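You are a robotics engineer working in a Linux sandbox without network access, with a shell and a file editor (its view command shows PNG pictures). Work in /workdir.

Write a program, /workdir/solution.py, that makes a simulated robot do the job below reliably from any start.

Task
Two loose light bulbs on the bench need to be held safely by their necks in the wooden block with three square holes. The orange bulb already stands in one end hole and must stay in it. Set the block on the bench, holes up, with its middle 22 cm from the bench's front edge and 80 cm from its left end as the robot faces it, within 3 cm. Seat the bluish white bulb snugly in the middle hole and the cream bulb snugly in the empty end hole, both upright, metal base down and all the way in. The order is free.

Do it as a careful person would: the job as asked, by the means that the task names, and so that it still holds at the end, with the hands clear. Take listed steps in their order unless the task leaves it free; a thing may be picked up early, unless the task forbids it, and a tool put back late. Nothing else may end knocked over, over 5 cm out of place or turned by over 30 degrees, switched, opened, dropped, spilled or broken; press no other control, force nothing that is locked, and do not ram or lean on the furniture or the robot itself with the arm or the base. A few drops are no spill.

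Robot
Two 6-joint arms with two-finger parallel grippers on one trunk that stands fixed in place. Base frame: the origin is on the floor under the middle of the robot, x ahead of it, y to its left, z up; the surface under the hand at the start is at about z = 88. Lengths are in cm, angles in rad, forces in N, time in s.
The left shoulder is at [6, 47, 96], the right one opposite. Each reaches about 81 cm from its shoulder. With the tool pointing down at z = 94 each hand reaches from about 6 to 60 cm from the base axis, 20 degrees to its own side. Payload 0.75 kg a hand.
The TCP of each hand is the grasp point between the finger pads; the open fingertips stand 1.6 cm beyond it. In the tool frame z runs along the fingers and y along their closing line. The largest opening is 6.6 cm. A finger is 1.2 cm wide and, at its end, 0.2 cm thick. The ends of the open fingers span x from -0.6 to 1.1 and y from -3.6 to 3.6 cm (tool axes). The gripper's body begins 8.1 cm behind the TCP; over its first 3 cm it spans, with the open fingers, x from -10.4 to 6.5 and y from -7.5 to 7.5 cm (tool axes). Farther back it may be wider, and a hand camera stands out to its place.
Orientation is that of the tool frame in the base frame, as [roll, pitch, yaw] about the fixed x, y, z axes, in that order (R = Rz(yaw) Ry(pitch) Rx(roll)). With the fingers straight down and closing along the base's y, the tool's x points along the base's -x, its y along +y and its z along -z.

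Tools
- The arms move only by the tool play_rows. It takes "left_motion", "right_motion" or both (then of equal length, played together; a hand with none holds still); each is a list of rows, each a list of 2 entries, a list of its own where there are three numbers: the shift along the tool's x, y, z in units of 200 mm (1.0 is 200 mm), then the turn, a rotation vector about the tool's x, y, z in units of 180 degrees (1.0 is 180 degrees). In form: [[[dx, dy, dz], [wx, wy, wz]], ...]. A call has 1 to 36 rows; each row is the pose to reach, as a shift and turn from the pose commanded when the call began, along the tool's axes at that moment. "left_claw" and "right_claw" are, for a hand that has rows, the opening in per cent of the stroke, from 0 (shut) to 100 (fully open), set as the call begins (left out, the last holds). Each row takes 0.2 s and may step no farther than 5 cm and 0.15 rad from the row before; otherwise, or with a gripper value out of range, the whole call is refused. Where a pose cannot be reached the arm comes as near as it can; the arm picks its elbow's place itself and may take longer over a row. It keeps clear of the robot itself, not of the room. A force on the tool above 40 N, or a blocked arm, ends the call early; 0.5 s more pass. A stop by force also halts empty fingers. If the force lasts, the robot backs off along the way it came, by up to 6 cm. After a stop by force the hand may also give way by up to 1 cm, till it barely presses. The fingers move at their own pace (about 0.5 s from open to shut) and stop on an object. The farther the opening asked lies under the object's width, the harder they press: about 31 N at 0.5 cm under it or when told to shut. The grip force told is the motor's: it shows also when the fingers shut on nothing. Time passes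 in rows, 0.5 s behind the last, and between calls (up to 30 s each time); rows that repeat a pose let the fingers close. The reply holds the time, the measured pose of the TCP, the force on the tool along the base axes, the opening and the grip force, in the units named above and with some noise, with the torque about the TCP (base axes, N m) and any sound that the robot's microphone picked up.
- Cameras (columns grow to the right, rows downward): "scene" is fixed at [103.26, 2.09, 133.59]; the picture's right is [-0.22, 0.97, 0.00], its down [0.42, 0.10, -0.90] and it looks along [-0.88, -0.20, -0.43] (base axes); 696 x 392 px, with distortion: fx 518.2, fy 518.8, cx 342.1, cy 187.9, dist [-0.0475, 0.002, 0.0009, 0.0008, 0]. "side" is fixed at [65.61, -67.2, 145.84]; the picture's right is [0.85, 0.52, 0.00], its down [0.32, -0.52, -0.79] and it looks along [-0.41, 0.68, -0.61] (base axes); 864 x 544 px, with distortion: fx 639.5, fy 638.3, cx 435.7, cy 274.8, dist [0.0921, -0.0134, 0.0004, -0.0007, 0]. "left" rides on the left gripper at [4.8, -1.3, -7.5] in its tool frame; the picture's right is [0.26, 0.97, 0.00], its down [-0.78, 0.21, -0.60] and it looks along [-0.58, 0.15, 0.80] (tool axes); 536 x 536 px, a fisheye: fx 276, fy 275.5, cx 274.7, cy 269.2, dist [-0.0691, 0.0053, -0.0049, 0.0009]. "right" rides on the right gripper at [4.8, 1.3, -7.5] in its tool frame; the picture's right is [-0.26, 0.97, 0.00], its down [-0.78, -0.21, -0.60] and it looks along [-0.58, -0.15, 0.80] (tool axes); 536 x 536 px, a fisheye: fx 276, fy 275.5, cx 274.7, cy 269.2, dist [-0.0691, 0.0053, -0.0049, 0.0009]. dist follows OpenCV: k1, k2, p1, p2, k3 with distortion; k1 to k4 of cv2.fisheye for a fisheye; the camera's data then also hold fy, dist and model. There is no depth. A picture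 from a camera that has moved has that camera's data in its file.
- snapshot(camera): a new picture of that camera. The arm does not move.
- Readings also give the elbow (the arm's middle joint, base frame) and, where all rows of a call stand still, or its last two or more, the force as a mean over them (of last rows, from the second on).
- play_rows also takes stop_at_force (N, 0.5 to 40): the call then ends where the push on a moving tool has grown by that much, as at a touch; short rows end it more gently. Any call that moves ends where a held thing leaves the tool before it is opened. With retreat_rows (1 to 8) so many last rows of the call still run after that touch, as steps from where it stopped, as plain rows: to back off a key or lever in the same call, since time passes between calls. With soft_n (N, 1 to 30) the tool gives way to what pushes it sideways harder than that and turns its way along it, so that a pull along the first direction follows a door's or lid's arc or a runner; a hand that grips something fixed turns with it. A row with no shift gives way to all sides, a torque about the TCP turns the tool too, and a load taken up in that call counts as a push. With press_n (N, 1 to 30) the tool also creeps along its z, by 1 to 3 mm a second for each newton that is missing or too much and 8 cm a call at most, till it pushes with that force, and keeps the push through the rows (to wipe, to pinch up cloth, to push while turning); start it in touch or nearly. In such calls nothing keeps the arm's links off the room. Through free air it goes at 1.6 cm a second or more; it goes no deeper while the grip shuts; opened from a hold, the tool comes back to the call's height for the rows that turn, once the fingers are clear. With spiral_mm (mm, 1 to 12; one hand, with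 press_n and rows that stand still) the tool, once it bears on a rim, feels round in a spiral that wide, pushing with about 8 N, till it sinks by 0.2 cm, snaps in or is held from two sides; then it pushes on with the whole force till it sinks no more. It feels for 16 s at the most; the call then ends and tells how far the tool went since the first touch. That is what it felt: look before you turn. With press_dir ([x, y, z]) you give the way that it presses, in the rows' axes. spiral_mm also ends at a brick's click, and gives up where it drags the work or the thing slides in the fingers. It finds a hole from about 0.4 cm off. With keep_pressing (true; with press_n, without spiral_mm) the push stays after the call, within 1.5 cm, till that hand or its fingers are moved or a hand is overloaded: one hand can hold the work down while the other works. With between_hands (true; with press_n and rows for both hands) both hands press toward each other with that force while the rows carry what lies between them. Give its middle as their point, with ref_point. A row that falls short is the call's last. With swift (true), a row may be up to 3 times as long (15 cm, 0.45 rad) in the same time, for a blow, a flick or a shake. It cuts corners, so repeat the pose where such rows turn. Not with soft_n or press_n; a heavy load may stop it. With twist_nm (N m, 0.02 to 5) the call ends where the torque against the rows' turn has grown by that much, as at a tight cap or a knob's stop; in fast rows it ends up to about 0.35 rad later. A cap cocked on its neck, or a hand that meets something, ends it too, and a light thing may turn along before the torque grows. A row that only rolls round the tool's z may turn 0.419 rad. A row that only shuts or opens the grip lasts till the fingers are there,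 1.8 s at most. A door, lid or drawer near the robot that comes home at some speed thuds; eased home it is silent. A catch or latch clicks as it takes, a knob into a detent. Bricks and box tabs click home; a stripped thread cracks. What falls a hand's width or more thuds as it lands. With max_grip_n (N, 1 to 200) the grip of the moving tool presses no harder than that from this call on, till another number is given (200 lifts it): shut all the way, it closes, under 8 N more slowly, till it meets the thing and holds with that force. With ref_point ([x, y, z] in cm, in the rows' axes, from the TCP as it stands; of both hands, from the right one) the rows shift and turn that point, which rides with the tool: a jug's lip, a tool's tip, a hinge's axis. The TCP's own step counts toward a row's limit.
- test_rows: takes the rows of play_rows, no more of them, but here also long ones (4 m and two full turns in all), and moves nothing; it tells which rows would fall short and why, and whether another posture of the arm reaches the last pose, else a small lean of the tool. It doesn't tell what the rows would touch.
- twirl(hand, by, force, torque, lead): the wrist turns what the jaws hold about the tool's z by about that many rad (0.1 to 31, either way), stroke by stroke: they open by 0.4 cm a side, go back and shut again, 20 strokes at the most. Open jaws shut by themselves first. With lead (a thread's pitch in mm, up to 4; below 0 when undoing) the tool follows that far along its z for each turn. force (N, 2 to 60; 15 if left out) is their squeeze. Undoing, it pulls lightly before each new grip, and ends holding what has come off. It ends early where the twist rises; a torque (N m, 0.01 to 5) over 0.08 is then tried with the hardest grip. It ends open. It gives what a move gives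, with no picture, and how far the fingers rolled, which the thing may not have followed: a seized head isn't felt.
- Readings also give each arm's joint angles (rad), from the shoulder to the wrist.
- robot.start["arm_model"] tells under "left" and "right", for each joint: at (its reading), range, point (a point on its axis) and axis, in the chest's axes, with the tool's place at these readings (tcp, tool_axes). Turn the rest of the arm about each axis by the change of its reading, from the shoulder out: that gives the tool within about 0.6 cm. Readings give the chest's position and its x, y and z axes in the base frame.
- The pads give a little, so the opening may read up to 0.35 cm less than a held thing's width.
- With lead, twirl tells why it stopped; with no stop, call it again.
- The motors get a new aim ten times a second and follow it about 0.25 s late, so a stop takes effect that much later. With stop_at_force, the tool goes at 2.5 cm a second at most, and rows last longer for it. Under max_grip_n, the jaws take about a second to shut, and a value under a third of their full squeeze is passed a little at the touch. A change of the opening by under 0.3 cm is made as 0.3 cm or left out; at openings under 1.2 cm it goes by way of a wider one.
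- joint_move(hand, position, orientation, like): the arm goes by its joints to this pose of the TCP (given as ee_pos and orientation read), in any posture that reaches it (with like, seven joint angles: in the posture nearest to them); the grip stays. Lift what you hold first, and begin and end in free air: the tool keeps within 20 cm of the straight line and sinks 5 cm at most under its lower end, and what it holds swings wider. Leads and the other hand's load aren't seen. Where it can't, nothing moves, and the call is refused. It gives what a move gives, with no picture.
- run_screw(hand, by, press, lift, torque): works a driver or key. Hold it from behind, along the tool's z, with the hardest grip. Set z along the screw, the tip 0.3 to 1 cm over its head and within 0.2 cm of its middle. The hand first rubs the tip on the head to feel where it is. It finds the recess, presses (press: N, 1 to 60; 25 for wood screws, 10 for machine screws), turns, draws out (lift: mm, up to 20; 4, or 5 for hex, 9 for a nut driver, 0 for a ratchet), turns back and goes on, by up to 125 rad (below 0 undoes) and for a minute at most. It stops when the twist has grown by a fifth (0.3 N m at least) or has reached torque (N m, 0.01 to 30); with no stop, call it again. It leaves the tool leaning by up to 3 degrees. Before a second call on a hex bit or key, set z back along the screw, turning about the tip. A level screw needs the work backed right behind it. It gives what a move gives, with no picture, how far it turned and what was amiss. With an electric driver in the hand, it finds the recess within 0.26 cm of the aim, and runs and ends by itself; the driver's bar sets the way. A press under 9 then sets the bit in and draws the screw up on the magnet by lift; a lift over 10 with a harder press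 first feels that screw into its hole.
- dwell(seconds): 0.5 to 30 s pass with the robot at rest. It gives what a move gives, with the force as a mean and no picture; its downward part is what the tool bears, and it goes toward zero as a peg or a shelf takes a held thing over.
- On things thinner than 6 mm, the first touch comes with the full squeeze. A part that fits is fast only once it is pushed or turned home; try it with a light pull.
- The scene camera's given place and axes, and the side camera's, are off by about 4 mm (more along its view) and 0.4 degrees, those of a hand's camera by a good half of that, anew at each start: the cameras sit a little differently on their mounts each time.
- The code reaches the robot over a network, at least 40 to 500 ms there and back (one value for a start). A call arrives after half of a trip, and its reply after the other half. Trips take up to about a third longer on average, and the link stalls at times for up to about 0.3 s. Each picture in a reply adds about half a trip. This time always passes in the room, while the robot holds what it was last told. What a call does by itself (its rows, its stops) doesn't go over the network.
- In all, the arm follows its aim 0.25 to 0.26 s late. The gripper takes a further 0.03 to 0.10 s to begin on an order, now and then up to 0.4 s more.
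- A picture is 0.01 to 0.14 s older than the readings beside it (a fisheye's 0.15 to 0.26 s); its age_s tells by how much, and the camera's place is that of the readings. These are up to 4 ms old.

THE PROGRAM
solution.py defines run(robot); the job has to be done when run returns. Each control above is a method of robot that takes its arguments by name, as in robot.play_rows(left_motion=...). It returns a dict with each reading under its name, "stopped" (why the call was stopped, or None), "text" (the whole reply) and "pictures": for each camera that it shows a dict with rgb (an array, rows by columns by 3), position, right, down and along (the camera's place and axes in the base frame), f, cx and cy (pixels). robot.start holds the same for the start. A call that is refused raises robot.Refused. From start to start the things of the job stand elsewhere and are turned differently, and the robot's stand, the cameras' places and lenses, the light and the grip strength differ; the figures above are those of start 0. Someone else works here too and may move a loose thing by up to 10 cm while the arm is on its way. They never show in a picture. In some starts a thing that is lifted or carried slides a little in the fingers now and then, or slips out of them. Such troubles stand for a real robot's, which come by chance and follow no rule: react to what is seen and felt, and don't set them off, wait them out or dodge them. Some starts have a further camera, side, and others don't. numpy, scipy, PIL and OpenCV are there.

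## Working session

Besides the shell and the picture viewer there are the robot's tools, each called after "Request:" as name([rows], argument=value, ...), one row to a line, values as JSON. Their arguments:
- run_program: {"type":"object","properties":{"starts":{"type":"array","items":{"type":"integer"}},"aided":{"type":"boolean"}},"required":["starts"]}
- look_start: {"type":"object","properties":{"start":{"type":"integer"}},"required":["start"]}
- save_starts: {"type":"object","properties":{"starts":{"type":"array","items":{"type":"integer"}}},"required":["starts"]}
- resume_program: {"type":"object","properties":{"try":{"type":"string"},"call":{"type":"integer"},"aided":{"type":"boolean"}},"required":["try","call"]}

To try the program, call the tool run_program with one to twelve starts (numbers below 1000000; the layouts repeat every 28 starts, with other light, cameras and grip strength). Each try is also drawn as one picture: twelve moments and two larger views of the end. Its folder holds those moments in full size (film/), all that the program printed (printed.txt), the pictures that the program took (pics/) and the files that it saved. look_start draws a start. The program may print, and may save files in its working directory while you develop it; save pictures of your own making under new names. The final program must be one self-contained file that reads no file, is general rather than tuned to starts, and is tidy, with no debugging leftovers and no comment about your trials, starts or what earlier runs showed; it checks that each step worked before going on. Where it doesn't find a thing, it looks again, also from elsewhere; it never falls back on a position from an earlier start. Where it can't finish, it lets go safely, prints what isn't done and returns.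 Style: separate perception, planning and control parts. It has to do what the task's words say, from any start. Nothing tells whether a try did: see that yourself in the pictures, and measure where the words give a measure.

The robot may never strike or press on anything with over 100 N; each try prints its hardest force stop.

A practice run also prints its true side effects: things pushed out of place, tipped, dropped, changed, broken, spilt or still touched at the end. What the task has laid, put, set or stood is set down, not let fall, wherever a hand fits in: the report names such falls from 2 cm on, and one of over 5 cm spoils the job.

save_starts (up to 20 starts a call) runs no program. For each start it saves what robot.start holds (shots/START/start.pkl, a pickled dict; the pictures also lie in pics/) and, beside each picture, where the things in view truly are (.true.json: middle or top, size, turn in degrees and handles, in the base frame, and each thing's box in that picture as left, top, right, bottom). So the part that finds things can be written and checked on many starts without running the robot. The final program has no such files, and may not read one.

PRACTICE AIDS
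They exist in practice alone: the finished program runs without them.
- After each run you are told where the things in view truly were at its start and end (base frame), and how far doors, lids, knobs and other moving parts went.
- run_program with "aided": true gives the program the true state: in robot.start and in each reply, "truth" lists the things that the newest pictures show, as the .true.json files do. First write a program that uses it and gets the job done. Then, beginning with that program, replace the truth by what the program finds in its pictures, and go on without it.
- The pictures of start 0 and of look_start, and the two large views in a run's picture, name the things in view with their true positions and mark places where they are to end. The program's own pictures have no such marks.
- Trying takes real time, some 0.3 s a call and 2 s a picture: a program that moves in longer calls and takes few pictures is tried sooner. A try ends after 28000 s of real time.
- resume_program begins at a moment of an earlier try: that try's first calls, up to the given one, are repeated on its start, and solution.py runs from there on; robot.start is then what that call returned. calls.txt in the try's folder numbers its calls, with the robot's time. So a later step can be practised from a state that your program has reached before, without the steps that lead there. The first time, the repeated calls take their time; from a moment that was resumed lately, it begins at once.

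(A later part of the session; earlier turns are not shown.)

```bash
cd /workdir && cat parts/f_control.py && cat parts/d_world.py
```

```text
# ======================================================================================
# Control
# ======================================================================================

FAST, CARRY, SLOW = 2.6, 1.6, 0.7  # cm a row
ROWS_PER_CALL, MOST_ROWS = 22, 36
DEAD_BANDS = np.array([0.002, 0, 0.009, 0, 0, 0])
SHOULDER_BAND_PER_CM = 0.0007
MOST_LEAD = 0.08
BULB_GRIP_N, BLOCK_GRIP_N = 15, 25
GRIP_WIDTHS = {"block": (5.5, 6.35), **dict.fromkeys(HOLE_OF, (4.9, 6.0))}


class Trouble(Exception):
    """A step can't go on as planned."""


class Servo:
    """An arm's commands. A soft joint trails its command, so the command keeps its lead, and jumps
    over the friction's dead band wherever the joint is to turn back."""

    def __init__(self, arm, tool):
        self.arm = arm
        self.restart(tool)

    def restart(self, tool):
        self.commanded, self.rising = tool, np.full(6, 0.5)

    def rows(self, tool, poses):
        """The rows that take the tool through the poses, and end with a row at rest."""
        poses = joined([tool[None], poses])
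        postures = self.arm.postures(poses)
        rising = [self.rising]
        for step in wrapped(np.diff(postures, axis=0)):
            rising.append(np.where(np.abs(step) > 0.001, step > 0, rising[-1]))
        bands = DEAD_BANDS + np.outer(norm(self.arm.wrists(poses)[:, :2]), SHOULDER_BAND_PER_CM * np.eye(6)[1])
        lead = np.clip(wrapped(self.arm.postures(self.commanded) - postures[0]), -MOST_LEAD, MOST_LEAD)
        commands = self.arm.tools(postures + lead + rising * bands - rising[0] * bands[0])
        commands = along_path([self.commanded, *commands[1:], commands[-1]], 4.5, 0.14)[1:MOST_ROWS + 1]
        steps = self.commanded.inverse() @ commands
        self.commanded, self.rising = commands[-1], rising[-1]
        return np.stack([steps.p / 20, rotvec(steps.R) / np.pi], 1).tolist()


class Machine:
    """The robot's calls, in terms of the tool's poses as the motors read them."""

    def __init__(self, robot):
        self.robot = robot
        self.readings = start = dict(robot.start)
        chest = Pose(start["chest position"], np.transpose(start["chest axes"]))
        self.arms = {hand: Arm(start["arm_model"][hand], chest) for hand in HANDS}
        self.servos = {hand: Servo(arm, self.tool(hand)) for hand, arm in self.arms.items()}
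        self.fixed_cameras = [camera for camera in start["pictures"] if camera not in HANDS]
        self.mount_errors = {hand: mount_error_of(start["pictures"][hand], self.tool(hand)) for hand in HANDS}

    def tool(self, hand):
        orientation = Rotation.from_euler("xyz", self.readings[f"{hand}_orientation"])
        return Pose(self.readings[f"{hand}_ee_pos"], orientation.as_matrix())

    def opening(self, hand):
        return self.readings[f"{hand}_opening"]

    def view(self, camera):
        picture = self.robot.snapshot(camera=camera)["pictures"][camera]
        if camera in HANDS:
            return View(picture, self.tool(camera), self.opening(camera), self.mount_errors[camera])
        return View(picture)

    def play(self, hand, poses, **options):
        rows = self.servos[hand].rows(self.tool(hand), poses)
        try:
            self.readings.update(self.robot.play_rows(**{f"{hand}_motion": rows}, **options))
            stopped = self.readings["stopped"]
        except self.robot.Refused as refusal:
            stopped = str(refusal)
        if stopped:
            self.servos[hand].restart(self.tool(hand))
            raise Trouble(f"a move was stopped ({stopped})")

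    def follow(self, hand, waypoints, speed, corrections=1):
        """Move through the waypoints. The soft joints rest a little off, which corrections make up for."""
        poses = along_path([self.tool(hand), *waypoints], speed, 0.05 + 0.025 * speed)[1:]
        opening = self.opening(hand)
        for part in np.array_split(np.arange(len(poses)), 1 + len(poses) // ROWS_PER_CALL):
            self.play(hand, poses[part])
            if self.opening(hand) < opening - 1:
                raise Trouble("the held thing slipped out")
        for _ in range(corrections):
            miss = waypoints[-1] - self.tool(hand)
            if norm(miss[:3]) > 0.1 or norm(miss[3:]) > 0.8 * DEG:
                self.follow(hand, waypoints[-1:], speed, 0)

    def set_jaws(self, hand, percent, force):
        self.play(hand, stacked([self.tool(hand)] * 5), max_grip_n=force, **{f"{hand}_claw": percent})


# ======================================================================================
# Perception: keeping track of the things and of the hands' true places
# ======================================================================================

THINGS, BENCH_EDGES = ("block", *HOLE_OF), ("front", "corner")
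JOINT_ERRORS = np.array([2.0, 0.7, 0.9, 3.2, 2.4, 3.2]) * DEG
HAND_FLEX = spread(0.22, 0.28, 0.5 * DEG, 0.5 * DEG)
CAMERA_MOUNTING = spread(0.5, 0.5, 0.4 * DEG, 0.4 * DEG)
PICTURE_NOISE = spread(0.05, 0.05, 0.06 * DEG, 0.06 * DEG)
ROUGH, TOUCHED, UNTOUCHED = (np.diag(spread(doubt, 0, 0, 5 * DEG * doubt) ** 2) for doubt in (2.5, 0.7, 0.04))


def at_rest(name, pose, block):
    """The nearest pose in which the thing can rest, and the play that it has there."""
    x, y, _ = pose.p
    if name not in HOLE_OF:
        return on_bench(x, y, pose.yaw), spread(0.02 if name == "block" else 0.15, 0.02, 0.1 * DEG, 0.2 * DEG)
    if lies_flat(pose):
        base_raised = pose.lean > LYING_LEAN + 8 * DEG
        lean = pose.lean if base_raised else min(pose.lean, LYING_LEAN)
        return lying_bulb(x, y, azimuth_of(-pose.z), lean), spread(0.15, 0.2, 4 * DEG, 6 * DEG)
    if is_propped(pose):
        return pose, spread(0.4, 0.4, 8 * DEG, 8 * DEG)
    if block is None or not over_block(block, pose):
        return standing_bulb(x, y), spread(0.04, 0.04, 0.2 * DEG, 1e-3)
    if is_perched(block, pose):
        return standing_bulb(x, y).shifted(BLOCK_HEIGHT * UP), spread(0.1, 0.1, 1.5 * DEG, 1e-3)
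    return nearest_seat(block, pose.p), spread(0.25, 0.15, 1.5 * DEG, 1e-3)


def rides(things, name):
    """Whether a thing is a bulb that goes where the block goes."""
    return name in HOLE_OF and "block" in things and is_seated(things, name)


def could_rest(name, things):
    """Whether a thing could rest about where it is put."""
    return norm(at_rest(name, things[name], things.get("block"))[0].p - things[name].p) < 1.3


def swings(in_hand, step):
    """A held bulb's pose, and those to which it can swing about the line between the fingers."""
    angles = sorted(np.arange(-70 * DEG, 71 * DEG, step), key=abs)
    return Pose(in_hand.p, turn(np.outer(angles, [0, 1, 0])) @ in_hand.R)


def fit_held(view, tool, others, name, guesses):
    """The held bulb's pose in the tool's frame that fits best, and its support; earlier guesses win ties."""
    world_view, view.pose = view.pose, tool.inverse() @ view.pose
    others = {other: tool.inverse() @ pose for other, pose in others.items()}
    best_merit, best = -np.inf, None
    for guess in guesses:
        things = fit(view, {**others, name: guess}, {name: np.array([0.35, 0.15, 0.35, 2 * DEG, 4 * DEG, 2 * DEG])},
                     LONG_SEARCH[2:] if view.fisheye else SHORT_SEARCH[1:])
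        share, count = support(view, name, things)
        if count * (share - 0.5) > best_merit + 1.5:
            best_merit, best = count * (share - 0.5), (things[name], share * (count >= 25))
    view.pose = world_view
    return best


def joint_doubt(arm):
    """The covariance of the joints' errors, which leave the fingertips nearly right in an easy posture."""
    covariance = np.diag(JOINT_ERRORS ** 2)
    shift = arm.jacobian(Pose(arm.shoulder + [45, 0, 0], pointing(0, 0)))[:3] @ np.sqrt(covariance)
    return np.sqrt(covariance) @ np.linalg.inv(np.eye(6) + shift.T @ shift / 0.45 ** 2) @ np.sqrt(covariance)


class Belief:
    """The joint covariance of named errors of six numbers each; pick selects one of them."""

    def __init__(self, names, covariance=0):
        size = 6 * len(names)
        self.pick = dict(zip(names, np.eye(size).reshape(-1, 6, size)))
        self.covariance = np.zeros((size, size)) + covariance

    def loosened(self, name, fresh, keep=0):
        """The belief after an error has kept only a share of itself and got a fresh part."""
        pick = self.pick[name]
        fade = np.eye(len(pick.T)) - (1 - keep) * pick.T @ pick
        return Belief(self.pick, fade @ self.covariance @ fade + pick.T @ fresh @ pick)


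@dataclass
class Sighting:
    """A picture's account of the things and its "camera": what was expected and what was fitted, and
    for each thing in view the supported share of its outline and the number of its points."""
    belief: Belief
    expected: dict
    fitted: dict
    shares: dict

    @property
    def seen(self):
        return [name for name, (share, _) in self.shares.items() if share >= GOOD_SUPPORT]

    @property
    def merit(self):
        return sum(count * max(share - 0.45, 0) for share, count in self.shares.values())


class World:
    """A Kalman filter for the places of the things and the errors of the joints, hands and cameras."""

    def __init__(self, arms, fixed_cameras):
        self.arms, self.things, self.edges = arms, {}, {}
        self.missing, self.grip = set(THINGS), None
        doubts = {**{("joints", hand): joint_doubt(arm) for hand, arm in arms.items()},
                  **dict.fromkeys(HANDS, np.diag(HAND_FLEX ** 2)),
                  **dict.fromkeys(fixed_cameras, np.diag(CAMERA_MOUNTING ** 2))}
        self.errors = {name: np.zeros(6) for name in doubts}
        self.belief = Belief([*doubts, *THINGS, *BENCH_EDGES])
        for name, doubt in doubts.items():
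            self.belief = self.belief.loosened(name, doubt)
        self.looked_from = {}

    def true_tool(self, hand, told):
        arm = self.arms[hand]
        return arm.tools(arm.postures(told) + self.errors["joints", hand]) + self.errors[hand]

    def told_tool(self, hand, true):
        arm = self.arms[hand]
        return arm.tools(arm.postures(true + -self.errors[hand]) - self.errors["joints", hand])

    def carry(self, told):
        """Move the held thing along with the hand."""
        name = self.grip.name
        pose = self.true_tool(self.grip.hand, told) @ self.grip.in_hand
        self.things = (with_block_at(self.things, on_bench(*pose.p[:2], pose.yaw)) if name == "block"
                       else {**self.things, name: pose})
        self.belief = self.belief.loosened(name, TOUCHED)

    def release(self):
        """Take it that the held thing has come to rest."""
        self.grip = None
        self._adopt(self.things)

    def aim(self, view, camera):
        """Give a view the pose that its camera is believed to have."""
        view.pose = (self.true_tool(camera, view.tool) @ view.tool.inverse() @ view.told if camera in HANDS
                     else view.told + self.errors[camera])

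    def add_edge(self, name, pose):
        self.edges[name] = pose
        self.belief = self.belief.loosened(name, ROUGH)

    def update(self, view, camera, edges=()):
        """Take in a picture, and the named edges of the bench in it; returns the names that it shows."""
        self._let_time_pass(view, camera)
        edges = {name: self.edges[name] for name in edges}
        sighting = self._track(view, camera, edges, {})
        unclear = self._unclear(sighting)
        found = self._detect(view, sighting, unclear) if unclear else {}
        if found:
            sighting = max(sighting, self._track(view, camera, edges, found), key=lambda other: other.merit)
        seen = set(sighting.seen)
        if seen:
            self._take_in(view, camera, sighting)
        if camera in HANDS:
            self.missing |= {name for name, (share, count) in sighting.shares.items()
                             if name in THINGS and share < 0.35 and count >= 60}
        self.missing -= seen
        if self.grip and self.grip.hand == camera:
            seen |= self._measure_grip(view, seen)
        elif self._held_bulb() in self.missing:
            self._measure_swing(view)
        return seen

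    def _held_bulb(self):
        return self.grip.name if self.grip and self.grip.name in HOLE_OF else None

    def _let_time_pass(self, view, camera):
        """A hand flexes anew as it moves, and a thing may have crept."""
        if camera in HANDS:
            step = view.tool - self.looked_from.get(camera, view.tool)
            keep = 0.95 * np.exp(-norm(step[:3]) / 40 - norm(step[3:]) / 1.5)
            self.errors[camera] = keep * self.errors[camera]
            self.belief = self.belief.loosened(camera, (1 - keep ** 2) * np.diag(HAND_FLEX ** 2), keep)
            self.looked_from[camera] = view.tool
        for name in self.things:
            self.belief = self.belief.loosened(name, UNTOUCHED, keep=1)

    def _linear_model(self, view, camera, poses, names):
        """How the camera's and the named things' poses depend on the errors, and their own spreads."""
        pick = self.belief.pick
        rows, spreads = [pick[camera]], {"camera": PICTURE_NOISE}
        if camera in HANDS:
            joints = self.arms[camera].jacobian(view.tool) @ pick["joints", camera]
            rows = [lever(view.told.p - view.tool.p) @ (joints + pick[camera])]
        for name in names:
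            rows.append(lever(poses[name].p - poses["block"].p) @ pick["block"] if rides(poses, name) else pick[name])
            spreads[name] = at_rest(name, poses[name], poses.get("block"))[1]
        return np.vstack(rows), spreads

    def _track(self, view, camera, edges, found):
        """Fit the camera and the things in view together, searching ever wider till all fits well."""
        belief, things = self.belief, self._with({**edges, **found})
        for name in found:
            belief = belief.loosened(name, ROUGH)
        self.aim(view, camera)
        expected = {**things, "camera": view.pose}

        def in_view(poses):
            return [name for name in without(poses, self._held_bulb())
                    if (not view.fisheye or norm(poses[name].p - view.pose.p) < HAND_SIGHT)
                    and len(visible_outline(view, name, poses).points) >= (50 if name == "block" else 28)]

        def attempt(names, reaches, slack):
            view.pose = expected["camera"]
            rows, spreads = self._linear_model(view, camera, things, names)
            spreads.update({name: spreads[name] + spread(slack, 0, 0, 5 * DEG * slack) for name in names})
            fitted = fit(view, things, spreads, reaches, rows @ belief.covariance @ rows.T) if names else things
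            shares = {name: support(view, name, fitted) if could_rest(name, fitted) else (0, 0)
                      for name in in_view(fitted) if name in names}
            return Sighting(belief, expected, {**fitted, "camera": view.pose}, shares)

        names, wide = in_view(things), LONG_SEARCH if view.fisheye else LONG_SEARCH[2:]
        best = attempt(names, SHORT_SEARCH, 0)
        for slack in (0, 1.0):
            if any(share < CLEAR_SUPPORT for share, _ in best.shares.values()):
                best = max(best, attempt(names, wide, slack), key=lambda sighting: sighting.merit)
        view.pose = best.fitted["camera"] if best.seen else expected["camera"]
        return best

    def _take_in(self, view, camera, sighting):
        """The filter's update. Where a picture is much likelier with one thing moved, it has been moved."""
        names = ["camera", *sighting.seen]
        view.pose = sighting.fitted["camera"]
        equations, offsets, weights = edge_equations(view, without(sighting.fitted, "camera"), names, 3)
        weighted = equations.T * weights / (1 + offsets ** 2)
        information = weighted @ equations
        drift = np.concatenate([sighting.fitted[name] - sighting.expected[name] for name in names])
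        pull = information @ drift + weighted @ offsets
        rows, spreads = self._linear_model(view, camera, sighting.expected, sighting.seen)

        def explained(belief, surprise):
            covariance = rows @ belief.covariance @ rows.T + np.diag(np.concatenate(list(spreads.values())) ** 2)
            gain = np.linalg.inv(np.eye(len(pull)) + information @ covariance)
            steps = covariance @ gain @ pull
            return (pull @ steps + np.linalg.slogdet(gain)[1]) / 2 - surprise, belief, gain, steps

        accounts = [explained(sighting.belief, 0)]
        accounts += [explained(sighting.belief.loosened(name, ROUGH), 5) for name in sighting.seen]
        _, belief, gain, steps = max(accounts, key=lambda account: account[0])
        link = belief.covariance @ rows.T
        change = dict(zip(belief.pick, (link @ gain @ pull).reshape(-1, 6)))
        self.belief = Belief(belief.pick, belief.covariance - link @ gain @ information @ link.T)
        self.errors = {name: error + change[name] for name, error in self.errors.items()}
        poses = {name: pose + change[name] for name, pose in {**self.things, **self.edges}.items()
                 if not rides(self.things, name)}
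        poses.update({name: sighting.expected[name] + step for name, step in zip(names, steps.reshape(-1, 6))})
        view.pose = poses.pop("camera")
        if camera in HANDS:
            self.errors[camera] = np.zeros(6)
            self.errors[camera] = view.true_tool() - self.true_tool(camera, view.tool)
        self._adopt(poses)

    def _with(self, poses):
        """The things with some of them at new poses, all at rest but a held bulb."""
        things, poses = self.things, without(poses, self._held_bulb())
        if "block" in poses:
            block = at_rest("block", poses["block"], None)[0]
            things = with_block_at(things, block) if "block" in things else {**things, "block": block}
        return {**things, **{name: at_rest(name, pose, things.get("block"))[0] for name, pose in poses.items()}}

    def _adopt(self, poses):
        poses = self._with(poses)
        self.things = without(poses, *BENCH_EDGES)
        self.edges.update(without(poses, *THINGS))

    def _unclear(self, sighting):
        """The things that are missing or fit badly; a propped bulb has to fit better than others."""
        firm = {name for name in sighting.seen
                if sighting.shares[name][0] > FIRM_SUPPORT or not is_propped(sighting.fitted[name])}
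        return (self.missing | set(sighting.shares)) & set(THINGS) - firm - {self._held_bulb()}

    def _detect(self, view, sighting, unclear):
        """Seek the unclear things afresh. A loose bulb that may only be hidden has to fit firmly to be
        taken as moved, and the orange bulb alone doesn't tell whether it has left its hole."""
        known = {name: sighting.fitted[name] for name in {"block", *sighting.seen} & set(THINGS) - unclear}
        sought = {name: GOOD_SUPPORT if name in self.missing | {"orange"} else FIRM_SUPPORT
                  for name in unclear - {"block"}}
        found = find_bulbs(view, known, sought) if sought else {}
        bulbs = {**known, **found}
        if "block" in unclear and "orange" in bulbs:
            block = find_block(view, bulbs)
            return without(found, "orange") if block is None else {**found, "block": block}
        return found

    def _measure_grip(self, view, seen):
        """Find how the held thing sits in the hand; returns its name if the picture shows that. A bulb
        that has swung till its globe hides its base counts as missing."""
        name, before, tool = self.grip.name, self.grip.in_hand, view.true_tool()
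        if name == "block":
            self.grip.in_hand = tool.inverse() @ self.things["block"]
            return set()
        others = {other: self.things[other] for other in seen & {"block"}}
        in_hand, share = fit_held(view, tool, others, name, [before])
        if share < CLEAR_SUPPORT or not shows_base(in_hand):
            end_on = Pose(before.p, turn_onto(UP, CAMERA_IN_TOOL - before.p))
            slides = level_grid((-1.6, 1.7), (-0.8, 1.7), 0.8, 0).reshape(-1, 3)[:, [0, 2, 1]]
            globe, _ = fit_held(view, tool, others, name, end_on.shifted(slides))
            in_hand, share = fit_held(view, tool, others, name, [before, *swings(Pose(globe.p, before.R), 10 * DEG)])
        if share < GOOD_SUPPORT:
            return set()
        self.grip.in_hand = in_hand
        self.carry(view.tool)
        if shows_base(in_hand):
            self.missing.discard(name)
        elif differs(in_hand, before, 0.5, 8 * DEG):
            self.missing.add(name)
        return {name}

    def _measure_swing(self, view):
        """Look for the base of the held bulb where the hand's own camera doesn't see it."""
        name, before = self.grip.name, self.grip.in_hand
        tool = self.things[name] @ before.inverse()
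        guesses = [guess for guess in swings(before, 5 * DEG) if not shows_base(guess)]
        in_hand, share = fit_held(view, tool, without(self.things, name), name, guesses or [before])
        things = {**self.things, name: tool @ in_hand}
        if share > GOOD_SUPPORT and supported_stem(view, name, things) >= 18:
            self.grip.in_hand = Pose(before.p, in_hand.R)
            self.things[name] = tool @ self.grip.in_hand
            self.missing.discard(name)
```

Request:
run_program(starts=[80,81,82,83,84,85,86,87,88,89,90,91], aided=false)

```text
start 80: the program ran to its end; ended at 239 s after 137 calls; force stops 0; side effects: none; picture: runs/024_start80/film.png
truly, at the start (base frame, cm): bulb holding block middle [59.4, -12.9, 89.4], turned 90.0 degrees; repair bench top top [73.0, -15.0, 88.0], turned -90.0 degrees; daylight bulb middle [45.9, -0.1, 93.3], turned -133.0 degrees; middle bulb block hole top [59.4, -12.9, 88.5], turned 90.0 degrees; warm white bulb middle [51.8, -33.6, 93.3], turned 45.0 degrees; right bulb block hole top [59.4, -20.9, 88.5], turned 90.0 degrees; penlight cell middle [50.0, 51.0, 88.6], turned 170.0 degrees; remote battery bay spring contact middle [51.6, 58.0, 90.8], slid to -0.0 (shut 0.0, open 0.8); guest room remote middle [54.0, 58.0, 89.2], turned -90.0 degrees; sponge middle [46.0, 69.5, 89.6]; amber bulb middle [59.4, -4.9, 93.8], turned 90.0 degrees; remote tester switch middle [57.2, 67.5, 91.9], turned to -20.0 degrees (shut -20.0, open 20.0); guest room remote power key middle [60.8, 58.0, 89.9], slid to -0.0 (shut 0.0, open 0.3)
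truly, at the end (base frame, cm): bulb holding block middle [57.0, -5.3, 89.4], turned 90.0 degrees; repair bench top top [73.0, -15.0, 88.0], turned -90.0 degrees; daylight bulb middle [57.1, -5.3, 93.8], turned -152.0 degrees; middle bulb block hole top [57.0, -5.3, 88.5], turned 90.0 degrees; warm white bulb middle [57.0, -13.3, 93.8], turned 51.0 degrees; right bulb block hole top [57.0, -13.3, 88.5], turned 90.0 degrees; penlight cell middle [50.0, 51.0, 88.6], turned 170.0 degrees; remote battery bay spring contact middle [51.6, 58.0, 90.8], slid to -0.0 (shut 0.0, open 0.8); guest room remote middle [54.0, 58.0, 89.2], turned -90.0 degrees; sponge middle [46.0, 69.5, 89.6]; guest room remote power key middle [60.8, 58.0, 89.9], slid to -0.0 (shut 0.0, open 0.3); remote tester switch middle [57.2, 67.5, 91.9], turned to -20.0 degrees (shut -20.0, open 20.0); guest room smoke alarm test key middle [68.5, 45.0, 91.1], slid to -0.0 (shut 0.0, open 0.3); hand tool drawer middle [51.9, 41.0, 75.7], slid to 0.0 (shut 0.0, open 36.0); remote tester middle [60.0, 69.0, 89.7], turned -90.0 degrees; smoke alarm battery bay spring contact middle [73.2, 42.5, 92.1], slid to -0.0 (shut 0.0, open 0.6)
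truly, parts that move: remote battery bay spring contact slides from 0 (shut) to 8 (open) mm: -0 at the start, -0 to -0 on the way, -0 at the end; remote tester switch turns from -20 (shut) to 20 (open) degrees: -20 at the start, -20 to -20 on the way, -20 at the end; guest room remote power key slides from 0 (shut) to 3 (open) mm: -0 at the start, -0 to -0 on the way, -0 at the end; voltage test pen switch turns from -20 (shut) to 20 (open) degrees: -20 at the start, -20 to -20 on the way, -20 at the end; hand tool drawer slides from 0 (shut) to 360 (open) mm: 0 at the start, 0 to 0 on the way, 0 at the end; guest room smoke alarm test key slides from 0 (shut) to 3 (open) mm: -0 at the start, -0 to -0 on the way, -0 at the end; battery drawer slides from 0 (shut) to 360 (open) mm: 0 at the start, 0 to 0 on the way, 0 at the end; fuse tester switch turns from -20 (shut) to 20 (open) degrees: -20 at the start, -20 to -20 on the way, -20 at the end
Done: the bulbs are seated and the block is at its place.

start 81: the program ran to its end; ended at 241 s after 136 calls; force stops 0; side effects: none; picture: runs/024_start81/film.png
truly, at the start (base frame, cm): bulb holding block middle [52.6, -16.9, 89.4], turned 90.0 degrees; repair bench top top [63.0, -15.0, 88.0], turned -90.0 degrees; daylight bulb middle [46.0, 17.4, 93.3], turned -84.0 degrees; middle bulb block hole top [52.6, -16.9, 88.5], turned 90.0 degrees; warm white bulb middle [41.5, -23.0, 93.3], turned 116.0 degrees; right bulb block hole top [52.6, -24.9, 88.5], turned 90.0 degrees; amber bulb middle [52.6, -8.9, 93.8], turned 90.0 degrees; battery drawer middle [41.9, -15.0, 75.7], slid to 0.0 (shut 0.0, open 36.0); cable lug middle [60.0, -22.8, 88.6], turned 99.0 degrees; cartridge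 fuse middle [60.0, -6.4, 89.0], turned 98.0 degrees; cartridge fuse middle [59.0, 3.6, 89.0], turned 78.0 degrees; voltage test pen middle [58.5, 19.9, 88.8], turned -90.0 degrees; cable lug middle [64.5, -21.6, 88.6], turned 92.0 degrees; voltage test pen switch middle [58.5, 24.8, 89.9], turned to -20.0 degrees (shut -20.0, open 20.0); fuse tester switch middle [67.5, -6.9, 91.5], turned to -20.0 degrees (shut -20.0, open 20.0); cable lug middle [69.0, -20.4, 88.6], turned 85.0 degrees
truly, at the end (base frame, cm): bulb holding block middle [47.1, -5.7, 89.4], turned 75.0 degrees; repair bench top top [63.0, -15.0, 88.0], turned -90.0 degrees; daylight bulb middle [47.1, -5.6, 93.8], turned -132.0 degrees; middle bulb block hole top [47.1, -5.7, 88.5], turned 75.0 degrees; warm white bulb middle [45.1, -13.4, 93.8], turned 126.0 degrees; right bulb block hole top [45.0, -13.4, 88.5], turned 75.0 degrees; penlight cell middle [40.0, 51.0, 88.6], turned 170.0 degrees; remote battery bay spring contact middle [41.6, 58.0, 90.8], slid to -0.0 (shut 0.0, open 0.8); guest room remote middle [44.0, 58.0, 89.2], turned -90.0 degrees; guest room remote power key middle [50.8, 58.0, 89.9], slid to -0.0 (shut 0.0, open 0.3); guest room smoke alarm test key middle [58.5, 45.0, 91.1], slid to -0.0 (shut 0.0, open 0.3); remote tester switch middle [47.2, 67.5, 91.9], turned to -20.0 degrees (shut -20.0, open 20.0); sponge middle [36.0, 69.5, 89.6]; smoke alarm battery bay spring contact middle [63.2, 42.5, 92.1], slid to -0.0 (shut 0.0, open 0.6); guest room smoke alarm middle [62.0, 45.0, 89.9], turned -90.0 degrees; hand tool drawer middle [41.9, 41.0, 75.7], slid to 0.0 (shut 0.0, open 36.0)
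truly, parts that move: battery drawer slides from 0 (shut) to 360 (open) mm: 0 at the start, 0 to 0 on the way, 0 at the end; voltage test pen switch turns from -20 (shut) to 20 (open) degrees: -20 at the start, -20 to -20 on the way, -20 at the end; fuse tester switch turns from -20 (shut) to 20 (open) degrees: -20 at the start, -20 to -20 on the way, -20 at the end; guest room smoke alarm test key slides from 0 (shut) to 3 (open) mm: -0 at the start, -0 to -0 on the way, -0 at the end; smoke alarm battery bay spring contact slides from 0 (shut) to 6 (open) mm: -0 at the start, -0 to -0 on the way, -0 at the end; guest room hair dryer reset key slides from 0 (shut) to 3 (open) mm: -0 at the start, -0 to -0 on the way, -0 at the end; remote battery bay spring contact slides from 0 (shut) to 8 (open) mm: -0 at the start, -0 to -0 on the way, -0 at the end; guest room remote power key slides from 0 (shut) to 3 (open) mm: -0 at the start, -0 to -0 on the way, -0 at the end
Done: the bulbs are seated and the block is at its place.

start 82: the program ran to its end; ended at 242 s after 136 calls; force stops 0; side effects: none; picture: runs/024_start82/film.png
truly, at the start (base frame, cm): bulb holding block middle [60.9, -9.4, 89.4], turned 90.0 degrees; repair bench top top [68.0, -5.0, 88.0], turned -90.0 degrees; daylight bulb middle [46.2, 16.7, 93.3], turned -102.0 degrees; middle bulb block hole top [60.9, -9.4, 88.5], turned 90.0 degrees; warm white bulb middle [49.0, -21.8, 93.3], turned 34.0 degrees; right bulb block hole top [60.9, -17.4, 88.5], turned 90.0 degrees; amber bulb middle [60.9, -1.4, 93.8], turned 90.0 degrees; battery drawer middle [46.9, -5.0, 75.7], slid to 0.0 (shut 0.0, open 36.0); cable lug middle [68.5, -16.4, 88.6], turned 99.0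 degrees; cartridge fuse middle [67.5, 10.0, 89.0], turned 78.0 degrees
truly, at the end (base frame, cm): bulb holding block middle [52.2, 4.4, 89.4], turned 76.0 degrees; repair bench top top [68.0, -5.0, 88.0], turned -90.0 degrees; daylight bulb middle [52.2, 4.3, 93.8], turned -141.0 degrees; middle bulb block hole top [52.2, 4.4, 88.5], turned 76.0 degrees; warm white bulb middle [50.1, -3.1, 93.8], turned 1.0 degrees; right bulb block hole top [50.2, -3.4, 88.5], turned 76.0 degrees; penlight cell middle [45.0, 61.0, 88.6], turned 170.0 degrees; remote battery bay spring contact middle [46.6, 68.0, 90.8], slid to -0.0 (shut 0.0, open 0.8); guest room remote middle [49.0, 68.0, 89.2], turned -90.0 degrees; left hinge screw head middle [34.0, -75.5, 93.5], turned to 0.0 degrees (shut 0.0, open 360.0); guest room smoke alarm test key middle [63.5, 55.0, 91.1], slid to -0.0 (shut 0.0, open 0.3); left hinge screw middle [34.0, -75.5, 92.2], slid to 0.0 (shut 0.0, open 1.6); amber bulb middle [54.2, 12.2, 93.8], turned 76.0 degrees; guest room remote power key middle [55.8, 68.0, 89.9], slid to -0.0 (shut 0.0, open 0.3); dead battery tub middle [59.7, -66.5, 91.8], turned 90.0 degrees; smoke alarm battery bay spring contact middle [68.2, 52.5, 92.1], slid to -0.0 (shut 0.0, open 0.6)
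truly, parts that move: battery drawer slides from 0 (shut) to 360 (open) mm: 0 at the start, 0 to 0 on the way, 0 at the end; left hinge screw head turns from 0 (shut) to 360 (open) degrees: 0 at the start, 0 to 0 on the way, 0 at the end; left hinge screw slides from 0 (shut) to 16 (open) mm: 0 at the start, 0 to 0 on the way, 0 at the end; terminal drawer slides from 0 (shut) to 360 (open) mm: 0 at the start, 0 to 0 on the way, 0 at the end; middle hinge screw head turns from 0 (shut) to 360 (open) degrees: 0 at the start, 0 to 0 on the way, 0 at the end; middle hinge screw slides from 0 (shut) to 16 (open) mm: 0 at the start, 0 to 0 on the way, 0 at the end; voltage test pen switch turns from -20 (shut) to 20 (open) degrees: -20 at the start, -20 to -20 on the way, -20 at the end; remote battery bay spring contact slides from 0 (shut) to 8 (open) mm: -0 at the start, -0 to -0 on the way, -0 at the end
Done: the bulbs are seated and the block is at its place.

start 83: the program ran to its end; ended at 255 s after 136 calls; force stops 0; side effects: none; picture: runs/024_start83/film.png
truly, at the start (base frame, cm): bulb holding block middle [53.5, -8.9, 89.4], turned 90.0 degrees; repair bench top top [63.0, -5.0, 88.0], turned -90.0 degrees; daylight bulb middle [50.3, 23.5, 93.3], turned -82.0 degrees; middle bulb block hole top [53.5, -8.9, 88.5], turned 90.0 degrees; warm white bulb middle [43.0, -19.5, 93.3], turned 126.0 degrees; right bulb block hole top [53.5, -16.9, 88.5], turned 90.0 degrees; amber bulb middle [53.5, -0.9, 93.8], turned 90.0 degrees; battery drawer middle [41.9, -5.0, 75.7], slid to 0.0 (shut 0.0, open 36.0); cartridge fuse middle [62.1, 10.0, 89.0], turned 78.0 degrees; cartridge fuse middle [63.1, 0.0, 89.0], turned 98.0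 degrees; voltage test pen middle [61.6, 26.3, 88.8], turned -90.0 degrees; cable lug middle [63.1, -16.4, 88.6], turned 99.0 degrees; voltage test pen switch middle [61.6, 31.2, 89.9], turned to -20.0 degrees (shut -20.0, open 20.0)
truly, at the end (base frame, cm): bulb holding block middle [47.0, 5.6, 89.4], turned 91.0 degrees; repair bench top top [63.0, -5.0, 88.0], turned -90.0 degrees; daylight bulb middle [47.2, 5.7, 93.8], turned -22.0 degrees; middle bulb block hole top [47.0, 5.6, 88.5], turned 91.0 degrees; warm white bulb middle [47.2, -2.4, 93.8], turned 97.0 degrees; right bulb block hole top [47.2, -2.4, 88.5], turned 91.0 degrees; penlight cell middle [40.0, 61.0, 88.6], turned 170.0 degrees; remote battery bay spring contact middle [41.6, 68.0, 90.8], slid to -0.0 (shut 0.0, open 0.8); guest room smoke alarm test key middle [58.5, 55.0, 91.1], slid to -0.0 (shut 0.0, open 0.3); guest room remote middle [44.0, 68.0, 89.2], turned -90.0 degrees; amber bulb middle [46.8, 13.6, 93.8], turned 91.0 degrees; smoke alarm battery bay spring contact middle [63.2, 52.5, 92.1], slid to -0.0 (shut 0.0, open 0.6); voltage test pen switch middle [61.6, 31.2, 89.9], turned to -20.0 degrees (shut -20.0, open 20.0); sleeved wire splice middle [62.5, -37.0, 88.3], turned 85.0 degrees; guest room remote power key middle [50.8, 68.0, 89.9], slid to -0.0 (shut 0.0, open 0.3); guest room smoke alarm middle [62.0, 55.0, 89.9], turned -90.0 degrees
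truly, parts that move: battery drawer slides from 0 (shut) to 360 (open) mm: 0 at the start, 0 to 0 on the way, 0 at the end; voltage test pen switch turns from -20 (shut) to 20 (open) degrees: -20 at the start, -20 to -20 on the way, -20 at the end; left hinge screw slides from 0 (shut) to 16 (open) mm: 0 at the start, 0 to 0 on the way, 0 at the end; terminal drawer slides from 0 (shut) to 360 (open) mm: 0 at the start, 0 to 0 on the way, 0 at the end; guest room hair dryer reset key slides from 0 (shut) to 3 (open) mm: -0 at the start, -0 to -0 on the way, -0 at the end; smoke alarm battery bay spring contact slides from 0 (shut) to 6 (open) mm: -0 at the start, -0 to -0 on the way, -0 at the end; guest room smoke alarm test key slides from 0 (shut) to 3 (open) mm: -0 at the start, -0 to -0 on the way, -0 at the end; hair dryer fan turns from 0 (shut) to 360 (open) degrees: 0 at the start, 0 to 0 on the way, 0 at the end
Done: the bulbs are seated and the block is at its place.

start 84: the program ran to its end; ended at 304 s after 173 calls; force stops 0; side effects: none; picture: runs/024_start84/film.png
truly, at the start (base frame, cm): bulb holding block middle [52.4, -17.2, 89.4], turned 90.0 degrees; repair bench top top [63.0, -15.0, 88.0], turned -90.0 degrees; daylight bulb middle [39.7, -0.8, 93.3], turned -15.0 degrees; middle bulb block hole top [52.4, -17.2, 88.5], turned 90.0 degrees; warm white bulb middle [37.6, -27.9, 93.3], turned -86.0 degrees; right bulb block hole top [52.4, -25.2, 88.5], turned 90.0 degrees; amber bulb middle [52.4, -9.2, 93.8], turned 90.0 degrees; cartridge fuse middle [59.0, 3.7, 89.0], turned 78.0 degrees; cable lug middle [60.0, -22.7, 88.6], turned 99.0 degrees; cartridge fuse middle [60.0, -6.3, 89.0], turned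 98.0 degrees; battery drawer middle [41.9, -15.0, 75.7], slid to 0.0 (shut 0.0, open 36.0); voltage test pen middle [58.5, 20.0, 88.8], turned -90.0 degrees; cable lug middle [64.5, -21.5, 88.6], turned 92.0 degrees; voltage test pen switch middle [58.5, 24.9, 89.9], turned to -20.0 degrees (shut -20.0, open 20.0); sleeved wire splice middle [62.5, -47.0, 88.3], turned 85.0 degrees; cable lug middle [69.0, -20.3, 88.6], turned 85.0 degrees
truly, at the end (base frame, cm): bulb holding block middle [47.4, -5.0, 89.4], turned 91.0 degrees; repair bench top top [63.0, -15.0, 88.0], turned -90.0 degrees; daylight bulb middle [47.5, -5.1, 93.8], turned 128.0 degrees; middle bulb block hole top [47.4, -5.0, 88.5], turned 91.0 degrees; warm white bulb middle [47.5, -13.2, 93.8], turned -87.0 degrees; right bulb block hole top [47.5, -13.0, 88.5], turned 91.0 degrees; penlight cell middle [40.0, 51.0, 88.6], turned 170.0 degrees; guest room remote middle [44.0, 58.0, 89.2], turned -90.0 degrees; guest room remote power key middle [50.8, 58.0, 89.9], slid to -0.0 (shut 0.0, open 0.3); guest room smoke alarm test key middle [58.5, 45.0, 91.1], slid to -0.0 (shut 0.0, open 0.3); sponge middle [36.0, 69.5, 89.6]; smoke alarm battery bay spring contact middle [63.2, 42.5, 92.1], slid to -0.0 (shut 0.0, open 0.6); guest room smoke alarm middle [62.0, 45.0, 89.9], turned -90.0 degrees; sleeved wire splice middle [62.5, -47.0, 88.3], turned 85.0 degrees; voltage test pen switch middle [58.5, 24.9, 89.9], turned to -20.0 degrees (shut -20.0, open 20.0); remote tester middle [50.0, 69.0, 89.7], turned -90.0 degrees
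truly, parts that move: battery drawer slides from 0 (shut) to 360 (open) mm: 0 at the start, 0 to 0 on the way, 0 at the end; voltage test pen switch turns from -20 (shut) to 20 (open) degrees: -20 at the start, -20 to -20 on the way, -20 at the end; fuse tester switch turns from -20 (shut) to 20 (open) degrees: -20 at the start, -20 to -20 on the way, -20 at the end; guest room remote power key slides from 0 (shut) to 3 (open) mm: -0 at the start, -0 to -0 on the way, -0 at the end; hand tool drawer slides from 0 (shut) to 360 (open) mm: 0 at the start, 0 to 0 on the way, 0 at the end; guest room smoke alarm test key slides from 0 (shut) to 3 (open) mm: -0 at the start, -0 to -0 on the way, -0 at the end; remote tester switch turns from -20 (shut) to 20 (open) degrees: -20 at the start, -20 to -20 on the way, -20 at the end; remote battery bay spring contact slides from 0 (shut) to 8 (open) mm: -0 at the start, -0 to -0 on the way, -0 at the end
Planning anew: a move was stopped (stopped in row 9 (right hand): the held thing left the tool; the commanded pose is now the measured one).
Done: the bulbs are seated and the block is at its place.

start 85: the program ran to its end; ended at 257 s after 140 calls; force stops 0; side effects: none; picture: runs/024_start85/film.png
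truly, at the start (base frame, cm): bulb holding block middle [45.8, -7.2, 89.4], turned 90.0 degrees; repair bench top top [63.0, -5.0, 88.0], turned -90.0 degrees; daylight bulb middle [43.0, 21.3, 93.3], turned 131.0 degrees; middle bulb block hole top [45.8, -7.2, 88.5], turned 90.0 degrees; warm white bulb middle [32.8, -24.1, 93.3], turned 81.0 degrees; right bulb block hole top [45.8, -15.2, 88.5], turned 90.0 degrees; amber bulb middle [45.8, 0.8, 93.8], turned 90.0 degrees; cable lug middle [56.5, -16.4, 88.6], turned 99.0 degrees; cartridge fuse middle [55.5, 10.0, 89.0], turned 78.0 degrees; cartridge fuse middle [56.5, 0.0, 89.0], turned 98.0 degrees; cable lug middle [61.0, -15.2, 88.6], turned 92.0 degrees; battery drawer middle [41.9, -5.0, 75.7], slid to 0.0 (shut 0.0, open 36.0); voltage test pen middle [55.0, 26.3, 88.8], turned -90.0 degrees; cable lug middle [65.5, -14.0, 88.6], turned 85.0 degrees; fuse tester switch middle [64.0, -0.5, 91.5], turned to -20.0 degrees (shut -20.0, open 20.0); voltage test pen switch middle [55.0, 31.2, 89.9], turned to -20.0 degrees (shut -20.0, open 20.0)
truly, at the end (base frame, cm): bulb holding block middle [47.5, 5.1, 89.4], turned 75.0 degrees; repair bench top top [63.0, -5.0, 88.0], turned -90.0 degrees; daylight bulb middle [47.5, 5.0, 93.8], turned -169.0 degrees; middle bulb block hole top [47.5, 5.1, 88.5], turned 75.0 degrees; warm white bulb middle [45.3, -2.6, 93.8], turned 141.0 degrees; right bulb block hole top [45.4, -2.7, 88.5], turned 75.0 degrees; penlight cell middle [40.0, 61.0, 88.6], turned 170.0 degrees; voltage test pen switch middle [55.0, 31.2, 89.9], turned to -20.0 degrees (shut -20.0, open 20.0); remote battery bay spring contact middle [41.6, 68.0, 90.8], slid to -0.0 (shut 0.0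, open 0.8); guest room smoke alarm test key middle [58.5, 55.0, 91.1], slid to -0.0 (shut 0.0, open 0.3); voltage test pen middle [55.0, 26.3, 88.8], turned -90.0 degrees; guest room remote middle [44.0, 68.0, 89.2], turned -90.0 degrees; smoke alarm battery bay spring contact middle [63.2, 52.5, 92.1], slid to -0.0 (shut 0.0, open 0.6); sleeved wire splice middle [62.5, -37.0, 88.3], turned 85.0 degrees; amber bulb middle [49.6, 12.8, 93.8], turned 75.0 degrees; guest room remote power key middle [50.8, 68.0, 89.9], slid to -0.0 (shut 0.0, open 0.3)
truly, parts that move: battery drawer slides from 0 (shut) to 360 (open) mm: 0 at the start, 0 to 0 on the way, 0 at the end; fuse tester switch turns from -20 (shut) to 20 (open) degrees: -20 at the start, -20 to -20 on the way, -20 at the end; voltage test pen switch turns from -20 (shut) to 20 (open) degrees: -20 at the start, -20 to -20 on the way, -20 at the end; left hinge screw head turns from 0 (shut) to 360 (open) degrees: 0 at the start, 0 to 0 on the way, 0 at the end; left hinge screw slides from 0 (shut) to 16 (open) mm: 0 at the start, 0 to 0 on the way, 0 at the end; guest room hair dryer reset key slides from 0 (shut) to 3 (open) mm: -0 at the start, -0 to -0 on the way, -0 at the end; terminal drawer slides from 0 (shut) to 360 (open) mm: 0 at the start, 0 to 0 on the way, 0 at the end; remote battery bay spring contact slides from 0 (shut) to 8 (open) mm: -0 at the start, -0 to -0 on the way, -0 at the end
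Done: the bulbs are seated and the block is at its place.

start 86: the program ran to its end; ended at 262 s after 137 calls; force stops 0; side effects: none; picture: runs/024_start86/film.png
truly, at the start (base frame, cm): bulb holding block middle [57.5, -14.2, 89.4], turned 90.0 degrees; repair bench top top [68.0, -10.0, 88.0], turned -90.0 degrees; daylight bulb middle [45.9, 3.5, 93.3], turned -44.0 degrees; middle bulb block hole top [57.5, -14.2, 88.5], turned 90.0 degrees; warm white bulb middle [43.2, -31.7, 93.3], turned 21.0 degrees; right bulb block hole top [57.5, -22.2, 88.5], turned 90.0 degrees; amber bulb middle [57.5, -6.2, 93.8], turned 90.0 degrees; battery drawer middle [46.9, -10.0, 75.7], slid to 0.0 (shut 0.0, open 36.0); cable lug middle [67.7, -21.4, 88.6], turned 99.0 degrees; cartridge fuse middle [66.7, 5.0, 89.0], turned 78.0 degrees; cartridge fuse middle [67.7, -5.0, 89.0], turned 98.0 degrees; sleeved wire splice middle [67.5, -42.0, 88.3], turned 85.0 degrees
truly, at the end (base frame, cm): bulb holding block middle [52.1, -0.5, 89.4], turned 90.0 degrees; repair bench top top [68.0, -10.0, 88.0], turned -90.0 degrees; daylight bulb middle [52.2, -0.5, 93.8], turned -44.0 degrees; middle bulb block hole top [52.1, -0.5, 88.5], turned 90.0 degrees; warm white bulb middle [52.0, -8.5, 93.8], turned 27.0 degrees; right bulb block hole top [52.1, -8.5, 88.5], turned 90.0 degrees; penlight cell middle [45.0, 56.0, 88.6], turned 170.0 degrees; guest room remote middle [49.0, 63.0, 89.2], turned -90.0 degrees; guest room smoke alarm test key middle [63.5, 50.0, 91.1], slid to -0.0 (shut 0.0, open 0.3); guest room remote power key middle [55.8, 63.0, 89.9], slid to -0.0 (shut 0.0, open 0.3); sponge middle [41.0, 74.5, 89.6]; smoke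 alarm battery bay spring contact middle [68.2, 47.5, 92.1], slid to -0.0 (shut 0.0, open 0.6); guest room smoke alarm middle [67.0, 50.0, 89.9], turned -90.0 degrees; sleeved wire splice middle [67.5, -42.0, 88.3], turned 85.0 degrees; voltage test pen switch middle [66.2, 26.2, 89.9], turned to -20.0 degrees (shut -20.0, open 20.0); left hinge screw head middle [34.0, -80.5, 93.5], turned to 0.0 degrees (shut 0.0, open 360.0)
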